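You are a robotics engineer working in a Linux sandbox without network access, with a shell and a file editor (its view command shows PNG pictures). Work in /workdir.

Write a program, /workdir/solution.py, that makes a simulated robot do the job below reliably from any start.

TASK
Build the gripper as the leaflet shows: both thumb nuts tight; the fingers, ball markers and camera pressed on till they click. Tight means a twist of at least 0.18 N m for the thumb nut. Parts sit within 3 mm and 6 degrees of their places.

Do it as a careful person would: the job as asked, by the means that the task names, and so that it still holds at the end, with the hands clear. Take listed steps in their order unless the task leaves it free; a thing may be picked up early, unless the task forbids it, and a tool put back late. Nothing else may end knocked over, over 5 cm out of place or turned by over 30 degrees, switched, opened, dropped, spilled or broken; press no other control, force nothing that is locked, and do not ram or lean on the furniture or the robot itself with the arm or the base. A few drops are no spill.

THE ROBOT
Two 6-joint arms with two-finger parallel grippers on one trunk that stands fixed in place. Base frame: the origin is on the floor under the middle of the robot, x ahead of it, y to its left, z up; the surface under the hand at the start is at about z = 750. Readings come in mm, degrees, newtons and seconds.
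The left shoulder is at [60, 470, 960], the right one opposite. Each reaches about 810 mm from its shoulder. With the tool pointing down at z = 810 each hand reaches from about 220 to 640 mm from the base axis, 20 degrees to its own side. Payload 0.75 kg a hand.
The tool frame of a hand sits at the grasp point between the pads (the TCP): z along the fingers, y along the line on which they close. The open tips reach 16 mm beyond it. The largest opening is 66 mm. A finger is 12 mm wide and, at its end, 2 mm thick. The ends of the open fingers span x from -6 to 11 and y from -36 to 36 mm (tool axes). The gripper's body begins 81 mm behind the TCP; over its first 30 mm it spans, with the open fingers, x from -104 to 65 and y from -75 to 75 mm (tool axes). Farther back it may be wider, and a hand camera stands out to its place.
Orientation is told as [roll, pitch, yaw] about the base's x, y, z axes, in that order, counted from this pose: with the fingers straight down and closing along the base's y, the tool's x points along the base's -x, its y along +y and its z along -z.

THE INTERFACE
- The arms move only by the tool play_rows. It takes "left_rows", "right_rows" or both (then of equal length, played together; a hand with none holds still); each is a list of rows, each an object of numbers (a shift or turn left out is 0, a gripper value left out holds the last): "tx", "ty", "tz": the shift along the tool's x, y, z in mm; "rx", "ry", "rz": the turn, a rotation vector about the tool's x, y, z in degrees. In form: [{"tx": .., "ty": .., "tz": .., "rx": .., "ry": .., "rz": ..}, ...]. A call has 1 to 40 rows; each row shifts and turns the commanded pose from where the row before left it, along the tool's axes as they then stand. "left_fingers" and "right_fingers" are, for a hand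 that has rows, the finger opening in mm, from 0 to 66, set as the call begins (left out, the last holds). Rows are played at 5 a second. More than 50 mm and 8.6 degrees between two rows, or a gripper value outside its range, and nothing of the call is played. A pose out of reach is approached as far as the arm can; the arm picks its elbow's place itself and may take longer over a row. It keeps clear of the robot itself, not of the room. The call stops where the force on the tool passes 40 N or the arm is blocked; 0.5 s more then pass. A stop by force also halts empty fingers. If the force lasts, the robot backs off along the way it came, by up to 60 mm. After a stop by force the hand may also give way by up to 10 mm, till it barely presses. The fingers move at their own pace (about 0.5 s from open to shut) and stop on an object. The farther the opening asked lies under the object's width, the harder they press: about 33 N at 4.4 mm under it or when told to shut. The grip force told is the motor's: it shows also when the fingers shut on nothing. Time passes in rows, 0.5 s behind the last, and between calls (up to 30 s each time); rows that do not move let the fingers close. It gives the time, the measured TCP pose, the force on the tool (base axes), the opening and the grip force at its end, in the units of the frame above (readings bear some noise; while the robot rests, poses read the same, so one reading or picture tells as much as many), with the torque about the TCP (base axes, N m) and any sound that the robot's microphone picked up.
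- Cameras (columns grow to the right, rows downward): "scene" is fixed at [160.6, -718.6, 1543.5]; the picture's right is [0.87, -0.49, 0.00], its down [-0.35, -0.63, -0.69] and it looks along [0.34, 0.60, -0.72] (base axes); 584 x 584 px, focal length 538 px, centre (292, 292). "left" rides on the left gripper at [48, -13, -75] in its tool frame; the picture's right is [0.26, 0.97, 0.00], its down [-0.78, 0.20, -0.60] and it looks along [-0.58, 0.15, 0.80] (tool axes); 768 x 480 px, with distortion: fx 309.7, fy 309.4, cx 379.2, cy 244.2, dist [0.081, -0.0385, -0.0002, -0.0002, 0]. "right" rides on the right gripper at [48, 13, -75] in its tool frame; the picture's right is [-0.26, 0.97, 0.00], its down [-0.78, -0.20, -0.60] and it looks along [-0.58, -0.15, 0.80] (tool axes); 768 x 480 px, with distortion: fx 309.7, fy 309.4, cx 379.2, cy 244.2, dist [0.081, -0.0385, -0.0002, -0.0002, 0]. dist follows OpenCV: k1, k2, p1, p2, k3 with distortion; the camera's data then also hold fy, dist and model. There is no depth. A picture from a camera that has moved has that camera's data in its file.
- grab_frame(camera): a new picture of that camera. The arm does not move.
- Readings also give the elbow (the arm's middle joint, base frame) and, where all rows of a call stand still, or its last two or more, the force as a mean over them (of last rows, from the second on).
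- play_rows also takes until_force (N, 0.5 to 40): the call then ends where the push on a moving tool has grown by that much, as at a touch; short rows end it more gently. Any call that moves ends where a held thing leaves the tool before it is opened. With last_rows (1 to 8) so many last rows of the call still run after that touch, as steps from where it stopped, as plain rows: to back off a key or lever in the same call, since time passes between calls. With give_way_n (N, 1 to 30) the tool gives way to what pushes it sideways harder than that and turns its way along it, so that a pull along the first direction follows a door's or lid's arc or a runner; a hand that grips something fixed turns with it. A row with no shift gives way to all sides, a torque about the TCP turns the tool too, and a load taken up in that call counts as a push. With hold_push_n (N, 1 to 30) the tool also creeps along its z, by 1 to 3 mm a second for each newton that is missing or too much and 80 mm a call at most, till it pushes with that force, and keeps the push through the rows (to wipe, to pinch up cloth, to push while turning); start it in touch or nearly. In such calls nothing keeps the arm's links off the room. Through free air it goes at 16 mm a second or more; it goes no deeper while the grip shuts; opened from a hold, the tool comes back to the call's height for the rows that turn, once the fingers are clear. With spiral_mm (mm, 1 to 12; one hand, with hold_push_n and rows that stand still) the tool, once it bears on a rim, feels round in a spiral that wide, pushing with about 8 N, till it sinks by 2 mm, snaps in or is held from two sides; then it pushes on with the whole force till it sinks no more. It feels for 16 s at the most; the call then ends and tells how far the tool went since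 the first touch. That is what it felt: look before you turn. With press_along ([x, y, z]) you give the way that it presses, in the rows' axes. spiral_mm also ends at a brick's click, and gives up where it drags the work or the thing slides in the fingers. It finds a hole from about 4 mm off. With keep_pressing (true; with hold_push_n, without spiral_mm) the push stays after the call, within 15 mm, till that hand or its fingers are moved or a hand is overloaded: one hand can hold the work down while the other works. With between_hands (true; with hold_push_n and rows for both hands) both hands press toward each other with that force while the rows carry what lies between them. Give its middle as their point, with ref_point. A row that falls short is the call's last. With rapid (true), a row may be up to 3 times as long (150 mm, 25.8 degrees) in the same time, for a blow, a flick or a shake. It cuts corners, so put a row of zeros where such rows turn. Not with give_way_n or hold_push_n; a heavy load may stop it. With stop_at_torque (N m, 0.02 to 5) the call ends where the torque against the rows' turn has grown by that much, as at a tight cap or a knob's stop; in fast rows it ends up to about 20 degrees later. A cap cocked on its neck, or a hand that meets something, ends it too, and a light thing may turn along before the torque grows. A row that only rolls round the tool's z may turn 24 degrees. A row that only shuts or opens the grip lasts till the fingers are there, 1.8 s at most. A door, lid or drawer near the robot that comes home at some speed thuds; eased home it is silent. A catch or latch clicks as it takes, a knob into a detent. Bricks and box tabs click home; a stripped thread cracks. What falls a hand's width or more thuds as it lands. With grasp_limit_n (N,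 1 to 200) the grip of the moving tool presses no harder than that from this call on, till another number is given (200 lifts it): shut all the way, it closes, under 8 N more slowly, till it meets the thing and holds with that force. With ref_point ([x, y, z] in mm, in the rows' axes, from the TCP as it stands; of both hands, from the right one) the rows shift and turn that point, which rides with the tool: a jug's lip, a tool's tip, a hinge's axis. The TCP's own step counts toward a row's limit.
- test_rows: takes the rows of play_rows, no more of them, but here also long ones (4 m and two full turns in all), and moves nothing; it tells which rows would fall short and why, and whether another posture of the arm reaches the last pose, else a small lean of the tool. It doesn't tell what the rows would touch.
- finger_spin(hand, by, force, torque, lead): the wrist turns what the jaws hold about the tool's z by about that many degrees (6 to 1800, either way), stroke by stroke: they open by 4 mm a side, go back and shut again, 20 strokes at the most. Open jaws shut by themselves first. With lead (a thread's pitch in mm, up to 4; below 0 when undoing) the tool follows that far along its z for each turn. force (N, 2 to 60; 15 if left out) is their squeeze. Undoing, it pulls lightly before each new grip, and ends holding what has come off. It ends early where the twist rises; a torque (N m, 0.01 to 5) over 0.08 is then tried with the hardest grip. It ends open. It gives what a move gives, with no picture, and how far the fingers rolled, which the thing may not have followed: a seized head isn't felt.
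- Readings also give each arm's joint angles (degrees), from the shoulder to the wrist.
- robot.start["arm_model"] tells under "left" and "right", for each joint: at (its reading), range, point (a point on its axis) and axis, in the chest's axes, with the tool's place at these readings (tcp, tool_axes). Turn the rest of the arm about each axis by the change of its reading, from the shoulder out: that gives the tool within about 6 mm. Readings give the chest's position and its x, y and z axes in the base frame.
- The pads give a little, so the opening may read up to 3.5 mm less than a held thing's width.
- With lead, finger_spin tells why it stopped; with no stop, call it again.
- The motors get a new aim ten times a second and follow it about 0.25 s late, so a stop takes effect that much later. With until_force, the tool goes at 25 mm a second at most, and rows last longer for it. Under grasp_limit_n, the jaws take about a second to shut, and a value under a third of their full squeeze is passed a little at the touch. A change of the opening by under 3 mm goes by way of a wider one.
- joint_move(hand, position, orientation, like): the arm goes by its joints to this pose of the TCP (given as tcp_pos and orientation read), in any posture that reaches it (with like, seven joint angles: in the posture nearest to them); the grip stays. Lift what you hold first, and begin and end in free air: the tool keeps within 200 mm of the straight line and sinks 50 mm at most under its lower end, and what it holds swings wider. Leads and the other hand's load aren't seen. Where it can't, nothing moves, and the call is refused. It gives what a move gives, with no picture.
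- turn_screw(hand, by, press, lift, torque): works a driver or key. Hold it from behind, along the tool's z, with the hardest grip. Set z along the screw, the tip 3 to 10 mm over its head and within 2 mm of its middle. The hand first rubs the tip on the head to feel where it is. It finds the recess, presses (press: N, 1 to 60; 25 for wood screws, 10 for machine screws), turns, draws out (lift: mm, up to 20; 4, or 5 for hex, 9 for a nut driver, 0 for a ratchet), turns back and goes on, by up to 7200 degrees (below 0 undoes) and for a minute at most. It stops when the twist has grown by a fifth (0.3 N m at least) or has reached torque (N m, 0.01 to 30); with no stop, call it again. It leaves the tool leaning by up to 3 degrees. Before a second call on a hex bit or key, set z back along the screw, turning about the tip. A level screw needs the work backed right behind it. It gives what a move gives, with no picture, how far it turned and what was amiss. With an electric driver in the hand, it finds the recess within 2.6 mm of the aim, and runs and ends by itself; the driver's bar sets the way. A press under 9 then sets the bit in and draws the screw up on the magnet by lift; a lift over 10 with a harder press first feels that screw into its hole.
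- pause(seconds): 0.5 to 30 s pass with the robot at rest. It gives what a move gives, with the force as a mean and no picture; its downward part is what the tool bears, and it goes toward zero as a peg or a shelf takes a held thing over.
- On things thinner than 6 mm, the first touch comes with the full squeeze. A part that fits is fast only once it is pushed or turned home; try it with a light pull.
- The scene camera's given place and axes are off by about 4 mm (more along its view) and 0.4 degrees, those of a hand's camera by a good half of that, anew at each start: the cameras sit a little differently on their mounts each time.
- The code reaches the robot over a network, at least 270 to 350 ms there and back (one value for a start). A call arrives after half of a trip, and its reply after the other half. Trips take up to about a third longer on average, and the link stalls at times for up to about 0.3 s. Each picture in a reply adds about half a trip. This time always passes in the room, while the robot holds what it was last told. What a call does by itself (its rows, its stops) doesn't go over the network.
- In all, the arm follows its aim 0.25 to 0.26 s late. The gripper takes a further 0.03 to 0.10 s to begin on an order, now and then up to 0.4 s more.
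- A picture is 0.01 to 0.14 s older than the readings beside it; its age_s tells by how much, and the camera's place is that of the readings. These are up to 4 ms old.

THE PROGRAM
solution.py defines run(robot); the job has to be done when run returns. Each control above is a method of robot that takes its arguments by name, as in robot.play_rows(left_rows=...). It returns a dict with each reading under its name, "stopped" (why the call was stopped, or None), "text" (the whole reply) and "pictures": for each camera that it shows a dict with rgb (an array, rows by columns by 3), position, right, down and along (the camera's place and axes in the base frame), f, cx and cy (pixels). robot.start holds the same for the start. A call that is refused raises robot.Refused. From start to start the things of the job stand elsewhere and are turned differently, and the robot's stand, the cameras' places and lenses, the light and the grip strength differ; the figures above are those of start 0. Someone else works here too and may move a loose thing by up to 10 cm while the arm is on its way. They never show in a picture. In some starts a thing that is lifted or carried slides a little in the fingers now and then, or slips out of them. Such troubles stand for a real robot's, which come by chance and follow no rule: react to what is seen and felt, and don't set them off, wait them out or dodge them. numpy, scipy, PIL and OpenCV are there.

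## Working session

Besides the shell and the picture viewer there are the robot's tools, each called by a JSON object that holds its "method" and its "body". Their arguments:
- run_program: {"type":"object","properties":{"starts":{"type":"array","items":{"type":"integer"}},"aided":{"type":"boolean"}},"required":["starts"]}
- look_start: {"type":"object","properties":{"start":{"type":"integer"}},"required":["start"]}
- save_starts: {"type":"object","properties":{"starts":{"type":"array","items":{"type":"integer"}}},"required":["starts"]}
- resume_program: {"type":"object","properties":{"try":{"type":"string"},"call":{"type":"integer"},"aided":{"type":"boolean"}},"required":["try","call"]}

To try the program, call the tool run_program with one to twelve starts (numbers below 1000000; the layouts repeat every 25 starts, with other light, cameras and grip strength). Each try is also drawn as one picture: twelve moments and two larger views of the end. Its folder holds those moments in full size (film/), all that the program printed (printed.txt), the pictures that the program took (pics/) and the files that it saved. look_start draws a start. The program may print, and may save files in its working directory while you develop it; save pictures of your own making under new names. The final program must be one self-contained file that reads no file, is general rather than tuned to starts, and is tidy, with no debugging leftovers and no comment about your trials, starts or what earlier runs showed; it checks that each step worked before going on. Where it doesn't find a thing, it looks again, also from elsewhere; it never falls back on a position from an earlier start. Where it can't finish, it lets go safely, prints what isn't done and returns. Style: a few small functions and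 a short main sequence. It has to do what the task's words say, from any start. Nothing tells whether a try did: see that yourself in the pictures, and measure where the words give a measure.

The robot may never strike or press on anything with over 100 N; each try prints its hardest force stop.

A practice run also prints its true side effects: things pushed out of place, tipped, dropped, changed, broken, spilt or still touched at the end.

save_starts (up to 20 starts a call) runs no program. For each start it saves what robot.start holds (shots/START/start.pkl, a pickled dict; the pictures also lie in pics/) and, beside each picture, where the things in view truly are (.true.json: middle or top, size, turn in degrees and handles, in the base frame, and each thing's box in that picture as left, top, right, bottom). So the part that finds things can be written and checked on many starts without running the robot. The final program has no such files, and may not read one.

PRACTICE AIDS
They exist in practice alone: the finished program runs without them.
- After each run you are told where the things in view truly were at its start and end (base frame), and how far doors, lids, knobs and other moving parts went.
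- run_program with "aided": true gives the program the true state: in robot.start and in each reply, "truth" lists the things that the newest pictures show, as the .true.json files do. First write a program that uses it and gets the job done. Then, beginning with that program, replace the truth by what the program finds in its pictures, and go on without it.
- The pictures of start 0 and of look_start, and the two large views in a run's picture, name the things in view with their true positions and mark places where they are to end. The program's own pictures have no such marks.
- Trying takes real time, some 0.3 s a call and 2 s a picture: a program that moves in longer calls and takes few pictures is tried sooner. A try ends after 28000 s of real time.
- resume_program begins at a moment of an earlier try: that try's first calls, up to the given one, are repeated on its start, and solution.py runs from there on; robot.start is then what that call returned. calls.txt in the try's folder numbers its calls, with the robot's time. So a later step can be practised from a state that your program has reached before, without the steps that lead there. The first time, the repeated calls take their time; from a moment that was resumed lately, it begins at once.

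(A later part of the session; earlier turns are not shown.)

```bash
cd /workdir; cat src/i_bench.py src/l_main.py
```

```text
# ---------------------------------------------------------------- the bench


class Bench:
    """What the program knows of the table: the base, the parts built onto it and those that lie about."""

    def __init__(self, robot):
        self.robot, self.gauge = robot, Gauge()
        self.arms = {side: Arm(robot, side, self.gauge.errors[self.gauge.share(side)]) for side in SIDES}
        self.leaflet, self.loose, self.built = find_leaflet(robot.start["pictures"]["scene"]), [], {}
        self.base_lost = False
        self.lost_at = None  # where a part that is missing was last known to be
        self.moves = 0       # how often a part was only brought nearer since the last one was built on

    def place_of(self, step):
        return step.place if step.host is None else self.built[step.host] @ step.place

    def open_steps(self, kind):
        return [step for step in STEPS if step.kind is kind and step not in self.built]

    def likeliest(self, kind):
        """The best seen loose parts of a kind, as many as are still needed."""
        parts = sorted((thing for thing in self.loose if thing.kind is kind), key=lambda thing: -thing.score - thing.sure)
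        return parts[:len(self.open_steps(kind))]

    def assembly(self):
        base = self.gauge.base
        return [] if base is None else [Thing(BASE, base)] + [Thing(step.kind, base @ place) for step, place in self.built.items()]

    def things(self, without=None):
        """All that the hand must keep clear of."""
        fixed = [] if without is not None and without.kind is BASE else self.assembly()
        likely = [thing for kind in PARTS for thing in self.likeliest(kind) if thing.score > 0.55]
        return [self.leaflet, *fixed, *(thing for thing in self.loose if thing is not without and (thing.sure or thing in likely))]

    def members(self):
        return [(BASE.shape, np.eye(4))] + [(step.kind.shape, place) for step, place in self.built.items()]


def park_pose(side):
    return shift(250, SIDES[side] * 560, 1080) @ DOWN


def go(bench, arm, goal, opening=None):
    """Bring the tool to a pose in free air, with the other arm out of the way."""
    for other in bench.arms.values():
        if other is not arm and gap_between(other.pose, park_pose(other.side))[0] > 40:
            travel(bench, other, park_pose(other.side))
    travel(bench, arm, goal, opening)


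def travel(bench, arm, goal, opening=None):
    for _ in range(3):
        if arm.astray:
            arm.jump(joints_for(arm.side, raised(arm.side, arm.pose, 8)))
        arm.follow(route(arm, goal, bench.things(arm.load)), opening)
        if max(np.divide(gap_between(arm.pose, goal), (25, 12))) < 1:
            return
        log("travel stopped", arm.reply["text"][:300], twist(inv(goal) @ arm.pose))  #LOG
        arm.astray = True
    raise Stuck(f"the {arm.side} arm was stopped on its way")


def look(bench, arm, target, distance, slope, swing=0):
    """A shot of the target from about this distance, or None if the arm can't get there.

    The camera looks down and, by the slope, away from the shoulder; the swing (degrees) takes it round the target.
    """
    def fits(tool):
        balls = placed(tool, arm_balls(arm))
        return lowest(balls) > TABLE + (85 if distance > 190 else 70) and clearance(balls, bench.things()) > 30

    ray = apply(turn(z=heading(target - shoulder(arm.side)) + swing), (slope, 0, -1))
    tool = view_pose(arm, target, distance, ray, fits)
    if tool is not None:
        with contextlib.suppress(Stuck):
            go(bench, arm, tool, 66 if arm.load is None else None)
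            return take_shot(arm)


def nearer_arm(bench, point):
    return bench.arms["left" if point[1] > 0 else "right"]


def held(arm):
    """The arm's load, as something that hides what is behind it."""
    return [] if arm.load is None else [(arm.load.shape, arm.pose @ arm.load.pose)]


def measure_base(bench, arm, shot, slack=(1.2, 0.6)):
    """Fit the assembly in a shot and learn from it. Gives the base's pose as this camera sees it, or None."""
    gauge, members, spread = bench.gauge, bench.members(), bench.gauge.spread.copy()
    if arm.load is not None and arm.load.kind.long:  # it hides most of the base, so earlier views count for more
        slack = (0.5, 0.08)
    for more, tries, spans in ((slack, 1, (8, 4, 2)), (slack, 4, (12, 6, 3, 2)), ((8, 4), 14, (16, 9, 4, 2))):
        gauge.loosen(*more)
        prior = gauge.prior(arm)
        pose, match, stiffness = best_fit(shot, members, prior, held(arm), tries, spans)
        log("  base", arm.side, round(match, 2), twist(inv(gauge.base) @ pose), round(surprise(pose, prior), 1))  #LOG
        keep(shot, "base", [(s, pose @ p) for s, p in members] + held(arm))  #LOG
        if match > (0.58 if tries == 1 else 0.5) and surprise(pose, prior) < 40:
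            return gauge.learn(arm, pose, stiffness)
    gauge.spread = spread


def find_base(bench):
    """Look over the middle of the table till the base is seen."""
    last = (450, 20) if bench.gauge.base is None else bench.gauge.base[:2, 3]
    for offset, side in itertools.product([(0, 0), (40, 130), (40, -130), (-100, 0), (0, 280), (0, -280)], SIDES):
        arm, middle = bench.arms[side], np.r_[np.add(last, offset), TABLE]
        shot = look(bench, arm, middle, 330, 0.35)
        for thing in detect(shot, BASE, spots_near(middle, 170, BASE.spacing), count=2)[:2] if shot else []:
            log("base?", round(thing.score, 2), twist(thing.pose))  #LOG
            if thing.score > 0.3 and confirm_base(bench, arm, thing.pose):
                bench.base_lost = False
                return
    raise Trouble("the base was not found")


def confirm_base(bench, arm, pose):
    """Take a closer look at what may be the base."""
    gauge = bench.gauge
    before, spread = gauge.base, gauge.spread.copy()
    flat = shift(*pose[:2, 3], TABLE if before is None else before[2, 3]) @ turn(z=heading(pose[:3, 0]))
    gauge.base = flat
    shot = look(bench, arm, apply(flat, (0, 0, 25)), 260, 0.5)
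    for gauge.base in (flat, flat @ turn(z=180)) if shot else ():
        gauge.loosen(12, 4)
        if settle_base(bench, arm, shot):
            return True
    gauge.base, gauge.spread = before, spread
    return False


def settle_base(bench, arm, shot):
    """Like measure_base, for a shot in which the base may lie far from where it is expected."""
    gauge = bench.gauge
    pose, match, _ = best_fit(shot, bench.members(), belief(gauge.base, 14, 14, 7, 2.5, 2.5, 4), tries=25, spans=(14, 8, 4, 2))
    pose, match, stiffness = refine(shot, bench.members(), pose, gauge.prior(arm), spans=(3, 2))
    log("  settle", arm.side, round(match, 2), twist(inv(gauge.base) @ pose))  #LOG
    keep(shot, "settle", [(s, pose @ p) for s, p in bench.members()])  #LOG
    if match > 0.6:
        gauge.learn(arm, pose, stiffness)
    return match > 0.6


def calibrate(bench, arm):
    """Learn an arm's errors from views of the base from all sides."""
    good = 0
    for swing in (0, 75, 150, 210, 285, 20, 110, 250, 330, 180):
        shot = look(bench, arm, apply(bench.gauge.base, (0, 0, 20)), 230 if good else 280, 0.7, swing)
        if shot:
            seen = good > 1 and measure_base(bench, arm, shot, (0.1, 0.05)) is not None
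            good += seen or settle_base(bench, arm, shot)
        if good == 6:
            return True
    return False


def table_cells(bench):
    """Points all over the part of the table that the arms can reach."""
    cells = [np.array([x, y, TABLE]) for y in range(-675, 676, 45) for x in range(235, 830, 45)]
    return [cell for cell in cells if min(norm(cell - shoulder(side)) for side in SIDES) < 810
            and clearance(np.array([[*cell, 0]]), [bench.leaflet]) > 10]


def in_sight(bench, shot, cell, distance):
    points = cell + np.array([(-18, -18, 0), (18, -18, 0), (-18, 18, 0), (18, 18, 0), (0, 0, 45)])
    seen = apply(inv(shot.pose), points)
    return (norm(seen[0]) < distance and (seen[:, 2] > 0.55 * norm(seen[0])).all() and shot.sees(shot.pixels(seen)).all()
            and not any(hidden(shot, cell + (0, 0, 15), thing) for thing in bench.things() if thing.kind.long))


def hidden(shot, point, thing):
    to_own = inv(thing.pose)
    return thing.shape.hides(apply(to_own, [point]), apply(to_own, shot.pose[:3, 3]))[0]


def notice(bench, shot, kinds, cells, fallen):
    """Add the parts that a shot shows near these cells to the loose ones."""
    fixed = [bench.leaflet] + bench.assembly()
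    for kind in kinds:
        for thing in detect(shot, kind, distant(cells, 60) if kind.long else cells, fallen, 5, hiding(fixed[1:], cells)):
            if (thing.score > 0.42 and clearance(np.array([[*thing.middle, 0]]), fixed) > 1 and not hidden(shot, thing.middle, bench.leaflet)
                    and not any(other.kind is kind and overlap(thing, other) for other in fixed)):
                bench.loose.append(thing)
    bench.loose = distinct(bench.loose)


def hiding(things, points):
    """Those of the things that are near enough to hide something at these points, as (shape, pose)."""
    return [(thing.shape, thing.pose) for thing in things
            if any(norm(thing.middle - point) < 70 + thing.shape.size / 2 for point in points)]


def sweep(bench, kinds, cells, distance, fallen=False, swing=0):
    """Look at these cells of the table, first ones first, and notice parts. Pauses after each look."""
    cells = [cell for cell in cells if clearance(np.array([[*cell + (0, 0, 5), 0]]), bench.assembly()) > 0]
    while cells:
        target = np.mean([cell for cell in cells if norm(cell - cells[0]) < 0.4 * distance], axis=0)
        arm = nearer_arm(bench, target)
        shot = look(bench, arm, target, distance, 0.45, swing)
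        shown = [norm(cell - target) < 40 or cell is cells[0] or bool(shot) and in_sight(bench, shot, cell, 1.35 * distance) for cell in cells]
        if shot:
            notice(bench, shot, kinds, list(itertools.compress(cells, shown)), fallen)
            keep(shot, "sweep", [(t.shape, t.pose) for t in bench.loose])  #LOG
        log("sweep", arm.side, target, bool(shot), sum(shown), len(cells))  #LOG
        cells = [cell for cell, done in zip(cells, shown) if not done]
        yield


def survey(bench):
    """Find the base, learn the arms' errors and look for all parts."""
    for side, arm in bench.arms.items():
        arm.jump(joints_for(side, park_pose(side)))
    again = find_leaflet(bench.robot.grab_frame(camera="scene")["pictures"]["scene"])
    bench.leaflet = max(bench.leaflet, again, key=lambda thing: thing.score)
    find_base(bench)
    for arm in bench.arms.values():
        if not calibrate(bench, arm):
            find_base(bench)
            calibrate(bench, arm)
        log("errors", arm.errors, twist(bench.gauge.base))  #LOG
    for _ in sweep(bench, PARTS, table_cells(bench), 300):
        pass
    return True


# ---------------------------------------------------------------- the job


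def persist(bench, name, action):
    """Repeat an action till it has worked, tidying up after each trouble."""
    for attempt in range(12):
        try:
            free_hands(bench)
            if bench.base_lost:
                find_base(bench)
            if action(attempt):
                return
        except (Trouble, bench.robot.Refused) as trouble:
            print(f"The {name}: {trouble}.")
            log("TROUBLE", name, trouble)  #LOG
    raise Trouble(f"gave up on the {name}")


def finish(bench):
    """Let go, take the hands clear and tell what is not done."""
    for action in (free_hands, free_hands, *(functools.partial(travel, arm=arm, goal=park_pose(side)) for side, arm in bench.arms.items())):
        try:
            action(bench)
        except (Trouble, bench.robot.Refused) as trouble:
            print(f"While clearing the hands: {trouble}.")
    missing = [step.kind.name for step in STEPS if step not in bench.built]
    print("Not done: " + ", ".join(missing) + "." if missing else "The gripper is built.")


def run(robot):
    bench = Bench(robot)
    try:
        persist(bench, "table", lambda _: survey(bench))
        persist(bench, "base", lambda attempt: bring_base_near(bench, attempt))
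        for step in STEPS:
            persist(bench, step.kind.name, lambda _: build(bench, step.kind))
    except Trouble as trouble:
        print(f"Stopped: {trouble}.")
    finish(bench)
```

```bash
cd /workdir; cat src/j_moves.py
```

```text
# ---------------------------------------------------------------- fine moves


def miss(arm, goal, points):
    """How far these points (tool axes) lie beside where the goal would have them, at the most."""
    return np.linalg.norm((apply(arm.pose, points) - apply(goal, points))[:, :2], axis=1).max()


def creep(arm, goal, way, points, tolerance, tries=3):
    """Stop exactly at a pose, with every joint ready to go on in the direction `way`.

    Joints with friction can't make small corrections, so each try backs off and comes again with a better command.
    """
    q = joints_for(arm.side, goal)
    ahead = joints_for(arm.side, shift(*6 * np.array(way)) @ goal) - q
    sense = np.where(ahead < 0, -1, 1)
    back = sense * np.maximum(np.abs(ahead), 0.55)
    for k in range(tries):
        end = q - arm.errors[:6] + arm.sag + FRICTION * sense
        if not arm.play([end - back - 2 * FRICTION * sense] * 2 + [end - back * part for part in np.linspace(0.8, 0, 6)]):
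            return
        off = gap_between(arm.pose, goal)[0]
        arm.sag = np.clip(arm.sag + (q - arm.q) * (0.85 if off > 2.2 else 0.5), SAG - 2, SAG + 2)
        log("   creep", round(miss(arm, goal, points), 2), twist(inv(goal) @ arm.pose))  #LOG
        if miss(arm, goal, points) < tolerance * (1 + 0.25 * k) and off < 2.5:
            return


def retreat(arm, opening):
    """Open the jaws and draw the hand back along its fingers."""
    arm.let_go(opening)
    arm.slide(arm.pose @ shift(z=-APPROACH), 9)


# ---------------------------------------------------------------- searching


def refit(bench, shot, thing):
    """Mend a thing's pose from a close shot. False if it is not there any more."""
    kind, others = thing.kind, hiding(bench.things(thing)[1:], [thing.middle])
    fits = [fit_thing(shot, kind, thing.pose, others)]
    if fits[0].score < 0.7:
        level = max(TABLE, lowest(balls_of(thing)) - kind.wobble[0] - 4)
        fits += detect(shot, kind, spots_near(thing.middle, 25, 25, level), True, 2, others)[:1]
    best = max(fits, key=lambda fit: fit.score + 0.04 * (fit is fits[0]) + 0.04 * fit.upright)
    agreed = max(np.divide(best.off(thing.pose), (9, 15))) < 1
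    log("  refit", kind.name, [round(fit.score, 2) for fit in fits], twist(inv(thing.pose) @ best.pose), best.upright, error_of(best))  #LOG
    keep(shot, "refit", [(best.shape, best.pose)])  #LOG
    if best.score < (0.45 if thing.sure and agreed else 0.54):
        bench.loose.remove(thing)
        return False
    thing.looks = (thing.looks + 1) * agreed
    thing.sure = best.sure or agreed and (thing.sure or best.upright or thing.looks > 1)
    thing.pose, thing.score = best.pose, max(best.score, 0.56)
    return True


def inspect(bench, kind, least):
    """Take closer looks at doubtful parts of this kind, likeliest first. Pauses after each part."""
    for thing in sorted(bench.loose, key=lambda thing: -thing.score):
        if thing.kind is kind and not thing.sure and thing.score > least:
            arm = nearer_arm(bench, thing.middle)
            for swing in (0, 70, -70):
                shot = look(bench, arm, thing.middle, 160 + kind.shape.size / 3, 0.6, swing) or look(bench, arm, thing.middle, 240, 0.6, swing)
                if shot and (not refit(bench, shot, thing) or thing.sure):
                    break
            else:
                bench.loose.remove(thing)
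            yield


def search_assembly(bench, kind):
    """Look from several sides for a part that has dropped onto the assembly or into its place. Pauses after each look."""
    levels = (10, 63 if not bench.open_steps(DECK) else 21)
    for swing, arm in itertools.product((-50, 50), bench.arms.values()):
        shot = look(bench, arm, apply(bench.gauge.base, (0, 0, 40)), 220, 0.5, swing)
        base = shot and measure_base(bench, arm, shot)
        if base is not None:
            others = hiding(bench.assembly(), [base[:3, 3]])
            fits = [fit_thing(shot, kind, base @ bench.place_of(step) @ shift(z=share * step.depth), others)
                    for step in bench.open_steps(kind) for share in (0, 0.5, 1)]
            bench.loose += [fit for fit in fits if fit.score > 0.5]
            notice(bench, shot, [kind], apply(base, list(itertools.product(range(-80, 81, 40), (-40, 0, 40), levels))), True)
            keep(shot, "assembly", [(t.shape, t.pose) for t in bench.loose if t.kind is kind])  #LOG
        yield


def search(bench, kind, lost_at):
    """Look for parts of a kind, first near where one was lost and then all over the table. Pauses after each look."""
    middle = bench.gauge.base[:3, 3] if lost_at is None else lost_at
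    cells = sorted(table_cells(bench), key=lambda cell: norm(cell - middle))
    near = [cell for cell in cells if lost_at is not None and norm((cell - middle)[:2]) < 150]
    rounds = [sweep(bench, [kind], area, distance, True, swing)
              for area, distance, swing in ((near, 240, 0), (near, 220, 80), (cells, 290, 30), (cells, 250, -40))]
    rounds.insert(0 if lost_at is not None and norm((lost_at - bench.gauge.base[:3, 3])[:2]) < 110 else 3, search_assembly(bench, kind))
    for looks in rounds:
        for _ in looks:
            yield
            yield from inspect(bench, kind, 0.52)
        yield from inspect(bench, kind, 0.45)


def locate(bench, kind):
    """The loose parts of this kind, after a search if some are missing."""
    for _ in itertools.chain([None], search(bench, kind, bench.lost_at)):
        found = [thing for thing in bench.likeliest(kind) if thing.sure]
        if len(found) == len(bench.open_steps(kind)):
            break
    bench.lost_at = None
    if not found:
        raise Trouble("it was not found")
    return found


# ---------------------------------------------------------------- taking and putting down


def measure_load(arm, shot, lying=None):
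    """Mend the pose of the part in the hand from a shot. False if it is not seen there.

    A part that was just taken is less well known, and may still be turned as it was `lying` (tool axes).
    """
    load, pad, fits = arm.load, arm.pose @ shift(*PAD), []
    guesses = [(load.pose, (0.7, 0.4, 0.7, 0.6, 1.2, 0.6) if lying is None else (2, 1, 1.5, 1.2, 3, 1.5), 2), (load.pose, (5, 1, 5, 2, 12, 3), 14)]
    if lying is not None and abs(rotvec(lying @ inv(load.pose))[0]) > 6:
        guesses.append((lying, (3, 2, 3, 5, 4, 2), 8))
    for guess, spread, tries in guesses:
        pose, match, _ = best_fit(shot, [(load.shape, shift(*-PAD) @ guess)], belief(pad, *spread), tries=tries, spans=(12, 7, 4, 2))
        fits.append((match, pose @ shift(*-PAD) @ guess))
        if fits[0][0] > 0.62:
            break
    match, pose = max(fits, key=lambda fit: fit[0] + 0.06 * (fit is fits[0]))
    log("  load", load.kind.name, [round(fit[0], 2) for fit in fits], twist(inv(pad) @ pose @ inv(load.pose) @ shift(*PAD)), "gap", arm.gap)  #LOG
    keep(shot, "load", [(load.shape, pose)])  #LOG
    if match > 0.35:
        load.pose = inv(arm.pose) @ pose
    return match > 0.35


def check_load(arm, lying=None):
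    """Take a shot that shows the part in the hand, and mend its pose."""
    for _ in range(2):
        shot = take_shot(arm)
        if measure_load(arm, shot, lying):
            return shot
        arm.slide(shift(z=12) @ arm.pose, 4)
    raise Trouble("it does not lie in the jaws as it should")


def check_place(bench, arm, thing):
    """Look from above a grasp whether the thing is still there, and mend its pose."""
    before, shot = thing.pose, take_shot(arm)
    if thing.kind is BASE:
        thing.pose = base_in(bench, arm, shot)
    elif not refit(bench, shot, thing):
        bench.lost_at = thing.middle
        raise Trouble("it is not where it was")
    if norm(thing.middle - apply(before, thing.shape.middle)) > 10 or gap_between(before, thing.pose)[1] > 12:
        raise Trouble("it lies otherwise than it seemed")


def base_in(bench, arm, shot):
    pose = measure_base(bench, arm, shot)
    if pose is None:
        bench.base_lost = True
        raise Trouble("the base is not where it was")
    return pose


def grip(bench, plan):
    """Close the hand on the plan's thing."""
    arm, thing, grasp = bench.arms[plan.side], plan.thing, plan.grasp
    hold = inv(thing.pose) @ plan.tool
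    above = shift(z=-min(APPROACH - 15, 24 - apply(inv(hold), corners_of(thing.shape))[:, 2].min()))
    go(bench, arm, plan.tool @ shift(z=-APPROACH), grasp.opening)
    check_place(bench, arm, thing)
    arm.slide(thing.pose @ hold @ above @ shift(z=-6), 12)
    creep(arm, thing.pose @ hold @ above, plan.tool[:3, 2], [PAD], 1.3)
    check_place(bench, arm, thing)
    tool = thing.pose @ hold
    if miss(arm, tool @ above, [PAD]) > 2:
        creep(arm, tool @ above, tool[:3, 2], [PAD], 1.3, 2)
    arm.slide(tool, 4)
    if (inv(tool) @ arm.pose)[2, 3] < -3:
        arm.slide(tool @ shift(z=-1), 1)
    slip = twist(inv(tool) @ arm.pose)
    arm.set_fingers(0)
    log("  at grasp", slip, "gap", arm.gap, grasp.width)  #LOG
    if not -5 < arm.gap - grasp.width < 2.5:
        thing.missed.append(plan.tool)
        retreat(arm, grasp.opening)
        raise Trouble("the grasp missed")
    arm.load, arm.origin = Thing(thing.kind, shift(-slip[0], 0, -slip[2]) @ inv(grasp.tool)), thing.pose
    bench.loose = [other for other in bench.loose if other is not thing]


def pick(bench, plan):
    """Take the plan's thing and lift it."""
    arm = bench.arms[plan.side]
    grip(bench, plan)
    lying = inv(arm.pose) @ arm.origin
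    arm.slide(raised(arm.side, arm.pose, 45), 7)
    check_load(arm, lying)


def put_down(bench, arm, goal):
    """Set the held part down at this pose and let go."""
    load, arm.origin = arm.load, None
    go(bench, arm, raised(arm.side, goal @ inv(load.pose), 25))
    measure_load(arm, take_shot(arm))
    tool = goal @ inv(load.pose)
    creep(arm, shift(z=14) @ tool, (0, 0, -1), [PAD], 3, 2)
    arm.slide(shift(z=-2) @ tool, 2.5)
    log("  put", twist(inv(goal) @ arm.pose @ load.pose))  #LOG
    bench.loose.append(Thing(load.kind, shift(*(arm.pose @ load.pose - goal)[:2, 3]) @ goal, 0.8))
    retreat(arm, min(66, arm.gap + 14))


def free_spots(bench, thing, sides):
    """Poses (cost, pose) for a part on the front strip or the middle of the table, in easy reach of one of these arms."""
    things, carrier, spots, goals = bench.things(thing), nearer_arm(bench, thing.middle).side, [], []
    for x, y in itertools.product(range(270, 490, 25), range(-560, 561, 35)):
        spot = np.array([x, y, TABLE])
        if x < 330 or abs(y) < 150:
            spans = {side: norm((spot - shoulder(side))[:2]) for side in SIDES}
            excess = max(0, min(abs(spans[side] - 400) for side in sides) - 60) / 50, max(0, spans[carrier] - 560) / 70
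            gap = clearance(np.array([[*spot, thing.shape.size / 2 + 35]]), things)
            spots.append((crowding(gap + 30, 60) + norm(excess) ** 2 + norm(spot - thing.middle) / 500, spot))
    for cost, spot in sorted(spots, key=lambda item: item[0])[:4]:
        goals += [(cost, shift(*spot) @ turn(z=yaw)) for yaw in range(0, 360, 30)]
        inward = heading(shoulder(carrier) - spot)
        goals += [(cost + 9, shift(*spot) @ turn(z=inward - heading(rest[:3, 2])) @ rest)
                  for rest in rest_poses(thing.kind, True) if abs(rest[2, 2]) < 0.1 and not thing.upright]
    return goals


def free_hands(bench):
    """After trouble: put a part that is still held back where it was taken, and let go."""
    for arm in bench.arms.values():
        if arm.load is not None and arm.origin is not None:
            arm.slide(raised(arm.side, arm.pose, 35), 6)
            put_down(bench, arm, arm.origin)
        elif arm.load is not None:
            bench.lost_at, bench.base_lost = apply(arm.pose, PAD), bench.base_lost or arm.load.kind is BASE
            retreat(arm, min(66, arm.gap + 14))


def bring_base_near(bench, attempt):
    """Slide the base to where both arms can work on it from above. True once it is there."""
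    base = Thing(BASE, bench.gauge.base)
    path = plan_slide(base.pose, bench.things(base), attempt)
    plan = path and plan_carry(base, [(0, path[-1])], bench.things(base), 30, 40, path[::2])
    log("base plan", plan and (plan.side, plan.grasp.pitch, plan.grasp.width, round(plan.cost, 1), twist(plan.goal)))  #LOG
    if plan:
        arm = bench.arms[plan.side]
        grip(bench, plan)
        arm.origin = None
        try:
            arm.follow([joints_for(arm.side, shift(z=1) @ pose @ inv(arm.load.pose)) for pose in path])
        finally:
            bench.gauge.base = arm.pose @ arm.load.pose
            bench.gauge.base[2, 3] = base.pose[2, 3]
        retreat(arm, plan.grasp.opening)
        bench.base_lost = not confirm_base(bench, arm, bench.gauge.base)
    return not path
```

```bash
cd /workdir; cat src/f_arm.py src/g_hand.py
```

```text
# ---------------------------------------------------------------- the arms

SIDES = {"left": 1, "right": -1}
UPPER_ARM, FOREARM, HAND = np.array([59.55, 0, 300]), 300.0, 199.75
REACH = 595.0
LIMITS = np.array([[-170, -100, 14, -125, 10, -166], [170, 66, 172, 125, 121, 166]])
SAG = np.array([0, -1.15, -0.55, 0, -0.05, 0])           # degrees from a resting joint to its command
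FRICTION = np.array([0.2, 0.65, 0.5, 0.25, 0.22, 0.45])  # degrees by which a moving joint trails
STIFFNESS = np.array([150, 160, 160, 20, 20, 10])        # N m a radian
TRUNK = (865, 910, 960, 1000), (208, 187, 150, 130)      # heights, and the least x of the hand's body at each


def shoulder(side):
    return np.array([60, 470 * SIDES[side], 960.0])


def links(side, q):
    """The frames of the six joints and of the tool."""
    spin = -SIDES[side]
    steps = (shift(*shoulder(side)) @ turn(z=spin * q[0]), turn(y=q[1]), shift(*UPPER_ARM) @ turn(y=q[2]),
             shift(z=FOREARM) @ turn(z=spin * q[3]), turn(y=q[4]), turn(z=spin * q[5]), shift(z=HAND))
    return list(itertools.accumulate(steps, np.matmul))


def tool_at(side, q):
    return links(side, q)[-1]


def wrist_of(side, tool):
    return tool[:3, 3] - HAND * tool[:3, 2] - shoulder(side)


def joints_for(side, tool):
    wrist, upper, spin = wrist_of(side, tool), norm(UPPER_ARM), -SIDES[side]
    span = np.clip(norm(wrist), 60, upper + FOREARM - 0.01)
    kink = heading(UPPER_ARM[[2, 0]])
    swing = heading(wrist)
    lean = heading((wrist[2], norm(wrist[:2]))) - kink - acos((upper ** 2 + span ** 2 - FOREARM ** 2) / (2 * upper * span))
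    bend = 180 + kink - acos((upper ** 2 + FOREARM ** 2 - span ** 2) / (2 * upper * FOREARM))
    rest = (turn(z=swing) @ turn(y=lean + bend)).T @ tool
    return np.array([spin * swing, lean, bend, spin * heading(rest[:, 2]), acos(rest[2, 2]), spin * heading((-rest[2, 0], rest[2, 1]))])


def crowding(gap, wanted):
    return np.inf if gap < 0 else 6 * max(0, 1 - gap / wanted) ** 2


def strain(side, tool):
    """How awkward a pose is for the arm: 0 is easy, infinite is out of reach."""
    span = norm(wrist_of(side, tool))
    if span > REACH:
        return np.inf
    q, body = joints_for(side, tool), apply(tool, [(0, -35, -80), (0, 35, -80), (0, 0, -150)])
    if (q < LIMITS[0]).any() or (q > LIMITS[1]).any():
        return np.inf
    excess = np.array([(span - 560) / 25, (abs(q[5]) - 140) / 20, (30 - q[4]) / 15, abs(q[3]) / 90]).clip(0)
    return excess @ excess + crowding((body[:, 0] - np.interp(body[:, 2], *TRUNK)).min(), 20)


def give(side, q, point, force):
    """By how many degrees the commands must lie beyond the joints for the hand to push with this force at this point."""
    frames = links(side, q)
    axes = [frame[:3, 1] if k in (1, 2, 4) else -SIDES[side] * frame[:3, 2] for k, frame in enumerate(frames[:6])]
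    torque = [np.cross(point - frame[:3, 3], force) @ axis / 1000 for frame, axis in zip(frames, axes)]
    return np.degrees(torque / STIFFNESS)


def read_pose(reply, side):
    pose = shift(*reply[side + "_tcp_pos"])
    pose[:3, :3] = Rotation.from_euler("xyz", reply[side + "_orientation"], degrees=True).as_matrix()
    return pose @ DOWN


def camera_pose(picture):
    pose = shift(*picture["position"])
    pose[:3, :3] = Rotation.from_matrix(np.array([picture["right"], picture["down"], picture["along"]]).T).as_matrix()
    return pose


class Trouble(Exception):
    """Something did not work."""


class Stuck(Trouble):
    """An arm did not get where it was sent."""


class Arm:
    """One arm. `errors` holds the offsets of its six joint readings and of its camera's mount."""

    def __init__(self, robot, side, errors):
        self.robot, self.side, self.errors = robot, side, errors
        self.mount = inv(read_pose(robot.start, side)) @ camera_pose(robot.start["pictures"][side])
        self.load, self.origin = None, None  # the part in the jaws, and its pose when it was taken
        self.sag, self.white, self.clicked = SAG, None, False
        self.note(robot.start)
        self.command, self.astray = self.raw, True

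    def note(self, reply):
        self.raw = joints_for(self.side, read_pose(reply, self.side))
        self.gap = reply[self.side + "_finger_gap"]
        self.reply = reply
        self.listen(reply)

    def listen(self, reply):
        """Keep track of whether the held part has clicked home, and not come off again."""
        for sound in re.findall(r"\b(snap|pop)\b", reply["text"].partition("heard")[2]):
            self.clicked = sound == "snap"

    @property
    def q(self):
        return self.raw + self.errors[:6]

    @property
    def pose(self):
        return tool_at(self.side, self.q)

    def camera(self, change=np.zeros(12)):
        return tool_at(self.side, self.q + change[:6]) @ self.mount @ untwist(self.errors[6:] + change[6:])

    def play(self, commands, fingers=None, **options):
        """Send joint commands as rows. False if the robot stopped on the way."""
        rows, last = [], tool_at(self.side, self.command)
        for q in commands:
            goal = tool_at(self.side, q)
            rolls = norm(twist(inv(last) @ goal)[:5]) < 1e-5
            count = int(max(np.divide(gap_between(last, goal), (49, 23.5 if rolls else 8.4)))) + 1
            for pose in [blend(last, goal, (k + 1) / count) for k in range(count)]:
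                rows.append(dict(zip(("tx", "ty", "tz", "rx", "ry", "rz"), twist(inv(last) @ pose).round(4).tolist())))
                last = pose
        if fingers is not None:
            options[self.side + "_fingers"] = float(np.clip(fingers, 0, 66))
        for first in range(0, len(rows), 40):
            self.note(self.robot.play_rows(**{self.side + "_rows": rows[first:first + 40]}, **options))
            stopped = bool(self.reply["stopped"]) or "short" in self.reply["text"]
            self.command, self.astray = self.raw if stopped else commands[-1], self.astray or stopped
            if self.load is not None and (self.gap < 4 or "left the tool" in self.reply["text"]):
                self.origin = None
                raise Trouble("it slipped out of the jaws")
            if stopped:
                return False
        return True

    def jump(self, q):
        """Go by the joints, in free air. This also makes the command known again."""
        command = q - self.errors[:6] + self.sag
        goal = tool_at(self.side, command)
        angles = Rotation.from_matrix((goal @ DOWN)[:3, :3]).as_euler("xyz", degrees=True)
        try:
            self.note(self.robot.joint_move(hand=self.side, position=goal[:3, 3].tolist(), orientation=angles.tolist(),
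                                            like=np.insert(command, 2, 0).tolist()))
        except self.robot.Refused:
            log("jump refused")  #LOG
            return
        self.astray = bool(self.reply["stopped"])
        self.command = self.raw if self.astray else command

    def follow(self, path, fingers=None, extra=0.0, **options):
        """Go through these joint angles, with commands that lead each joint by its friction, and by `extra` more."""
        lead, here, commands = np.clip(self.command - self.raw, self.sag - 1.6 * FRICTION, self.sag + 1.6 * FRICTION), self.q, []
        for q in path:
            lead = np.clip(lead + 2.5 * (q - here), np.minimum(lead, self.sag - FRICTION), np.maximum(lead, self.sag + FRICTION))
            commands.append(q - self.errors[:6] + lead)
            here = q
        return self.play(np.array(commands) + extra, fingers, **options)

    def line(self, goal, step=20.0, start=None, angle=6.0):
        """Joint angles along a straight line of the tool."""
        start = self.pose if start is None else start
        count = int(max(np.divide(gap_between(start, goal), (step, angle)))) + 1
        return [joints_for(self.side, blend(start, goal, (k + 1) / count)) for k in range(count)]

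    def slide(self, goal, step=20.0):
        return self.follow(self.line(goal, step))

    def set_fingers(self, opening):
        self.play([self.command] * 3, opening)

    def let_go(self, opening):
        """Open the jaws, with the joints pushing neither way."""
        self.load = None
        self.play([self.raw + self.sag] * 3, opening)

# ---------------------------------------------------------------- the hand's own shape

# Sections of one finger: z, x from, x to, and its inner and outer side (from the gripping face).
FINGER_SECTIONS = np.array([[16, -5, 8.5, 0, 2.5], [0, -8, 12, 0, 7], [-20, -16, 17, 2, 14], [-40, -25, 23, 4, 21],
                            [-55, -30, 30, 5, 25], [-81, -25, 25, 0, 25]])
FINGER_OUTLINE = np.array([[-2, 0, 16.5], [8, 0, 16.5], [8, 2.5, 16.5], [-28, 9, -53], [-28, 25, -53], [19, 5, -39],
                           [23, 20, -45], [24, 7, -56], [26, 25, -57], [0, 8, -68], [15, 25, -70]])
PAD = np.array([1.5, 0, 8])  # the middle of a grip, from the TCP
APPROACH = 65.0              # how far back along its fingers the hand waits before a grip


@functools.lru_cache(256)
def hand_balls(opening):
    """Balls (x, y, z, radius) that cover the hand, in the tool's axes."""
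    balls = []
    for z in (16, 12, 8, 4, 0, -6, -12, -18, -25, -32, -40, -48, -56, -66, -76):
        low, high, inner, outer = (np.interp(-z, -FINGER_SECTIONS[:, 0], column) for column in FINGER_SECTIONS.T[1:])
        middle, half = (low + high) / 2, (high - low) / 2
        across = [(middle + part * half, inner) for part in (-1, -0.5, 0, 0.5, 1)] + [(middle + part * half, outer) for part in (-0.7, 0, 0.7)]
        balls += [(x, k * (opening / 2 + y), z, 0) for x, y in across for k in (-1, 1)]
    balls += [(x, y, -97, 16) for x in (-12, 12) for y in np.linspace(-61, 61, 9)]
    balls += [(54, y, -78, 14) for y in (-13, 13)] + [(35, 0, -90, 12)]
    balls += [(x, y, z, 22) for x, z in ((-83, -120), (-80, -140), (-50, -145)) for y in (-8, 8)]
    balls += [(0, 0, z, 42) for z in (-135, -170, -205)]
    return np.array(balls, float)


def take_shot(arm):
    """A new picture of the arm's camera, with the fingers marked as hiding what is behind them."""
    reply = arm.robot.grab_frame(camera=arm.side)
    arm.listen(reply)
    shot = Shot(reply["pictures"][arm.side], arm.camera(), arm.white)
    arm.white = shot.white
    for k in (-1, 1):
        shot.cover(apply(inv(shot.pose) @ arm.pose, (FINGER_OUTLINE + (0, arm.gap / 2, 0)) * (1, k, 1)), 5)
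    return shot


def view_pose(arm, target, distance, ray, fits):
    """A tool pose from which the camera sees the target along (about) this ray, clear of the fingers."""
    sight = arm.mount[:3, :3] @ (0, -0.33, 1)
    outward, options = heading(target - shoulder(arm.side)), []
    for swing, tilt, roll in itertools.product((0, -40, 40), range(-10, 65, 10), range(-150, 151, 30)):
        tool = turn(z=outward + swing) @ turn(y=-tilt) @ DOWN @ turn(z=roll)
        way = tool[:3, :3] @ sight / norm(sight)
        tool[:3, 3] = target - distance * way - tool[:3, :3] @ arm.mount[:3, 3]
        cost = strain(arm.side, tool) + (acos(way @ ray / norm(ray)) / 12) ** 2
        if cost < np.inf:
            options.append((cost + np.abs(joints_for(arm.side, tool) - arm.q)[3:].sum() / 150, tool))
    return next((tool for _, tool in sorted(options, key=lambda option: option[0]) if fits(tool)), None)


class Gauge:
    """A Kalman filter for the errors of both arms' readings and for the pose of the base, fed by pictures of the base."""

    ARM_SPREAD = [0.7, 0.7, 0.7, 2.5, 2.5, 2.5, 2.2, 2.2, 2.2, 0.3, 0.3, 0.3]
    NOISE = np.diag(np.square([0.5, 0.5, 0.5, 0.2, 0.2, 0.12]))

    def __init__(self):
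        self.errors = np.zeros(24)
        self.spread = np.diag(np.square(self.ARM_SPREAD * 2 + [40, 40, 2, 0.1, 0.1, 10]))
        self.base = None

    def share(self, side):
        return slice(0, 12) if side == "left" else slice(12, 24)

    def loosen(self, distance, angle):
        self.spread[24:, 24:] += np.diag(np.square([distance, distance, 0, 0, 0, angle]))

    def rates(self, arm):
        """How the base's apparent pose changes with each unknown."""
        rates, seen = np.zeros((6, 30)), inv(self.base) @ arm.camera()
        changes = [twist(seen @ inv(arm.camera(step)) @ self.base) / 0.01 for step in 0.01 * np.eye(12)]
        rates[:, self.share(arm.side)], rates[:, 24:] = np.array(changes).T, np.eye(6)
        return rates

    def prior(self, arm):
        rates = self.rates(arm)
        return self.base, np.linalg.inv(rates @ self.spread @ rates.T + self.NOISE)

    def learn(self, arm, pose, stiffness):
        """Take in a fit that was made with `prior`. Gives the fitted pose as the corrected camera sees it."""
        weight, seen = self.prior(arm)[1], inv(arm.camera()) @ pose
        gain = self.spread @ self.rates(arm).T @ weight
        change = gain @ twist(inv(self.base) @ pose)
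        self.spread -= gain @ (np.linalg.inv(weight) - np.linalg.inv(stiffness)) @ gain.T
        self.spread[:24, :24] += np.diag(np.square(0.015 * np.array(self.ARM_SPREAD * 2)))
        self.errors += change[:24]
        self.base = self.base @ untwist(change[24:])
        return arm.camera() @ seen
```

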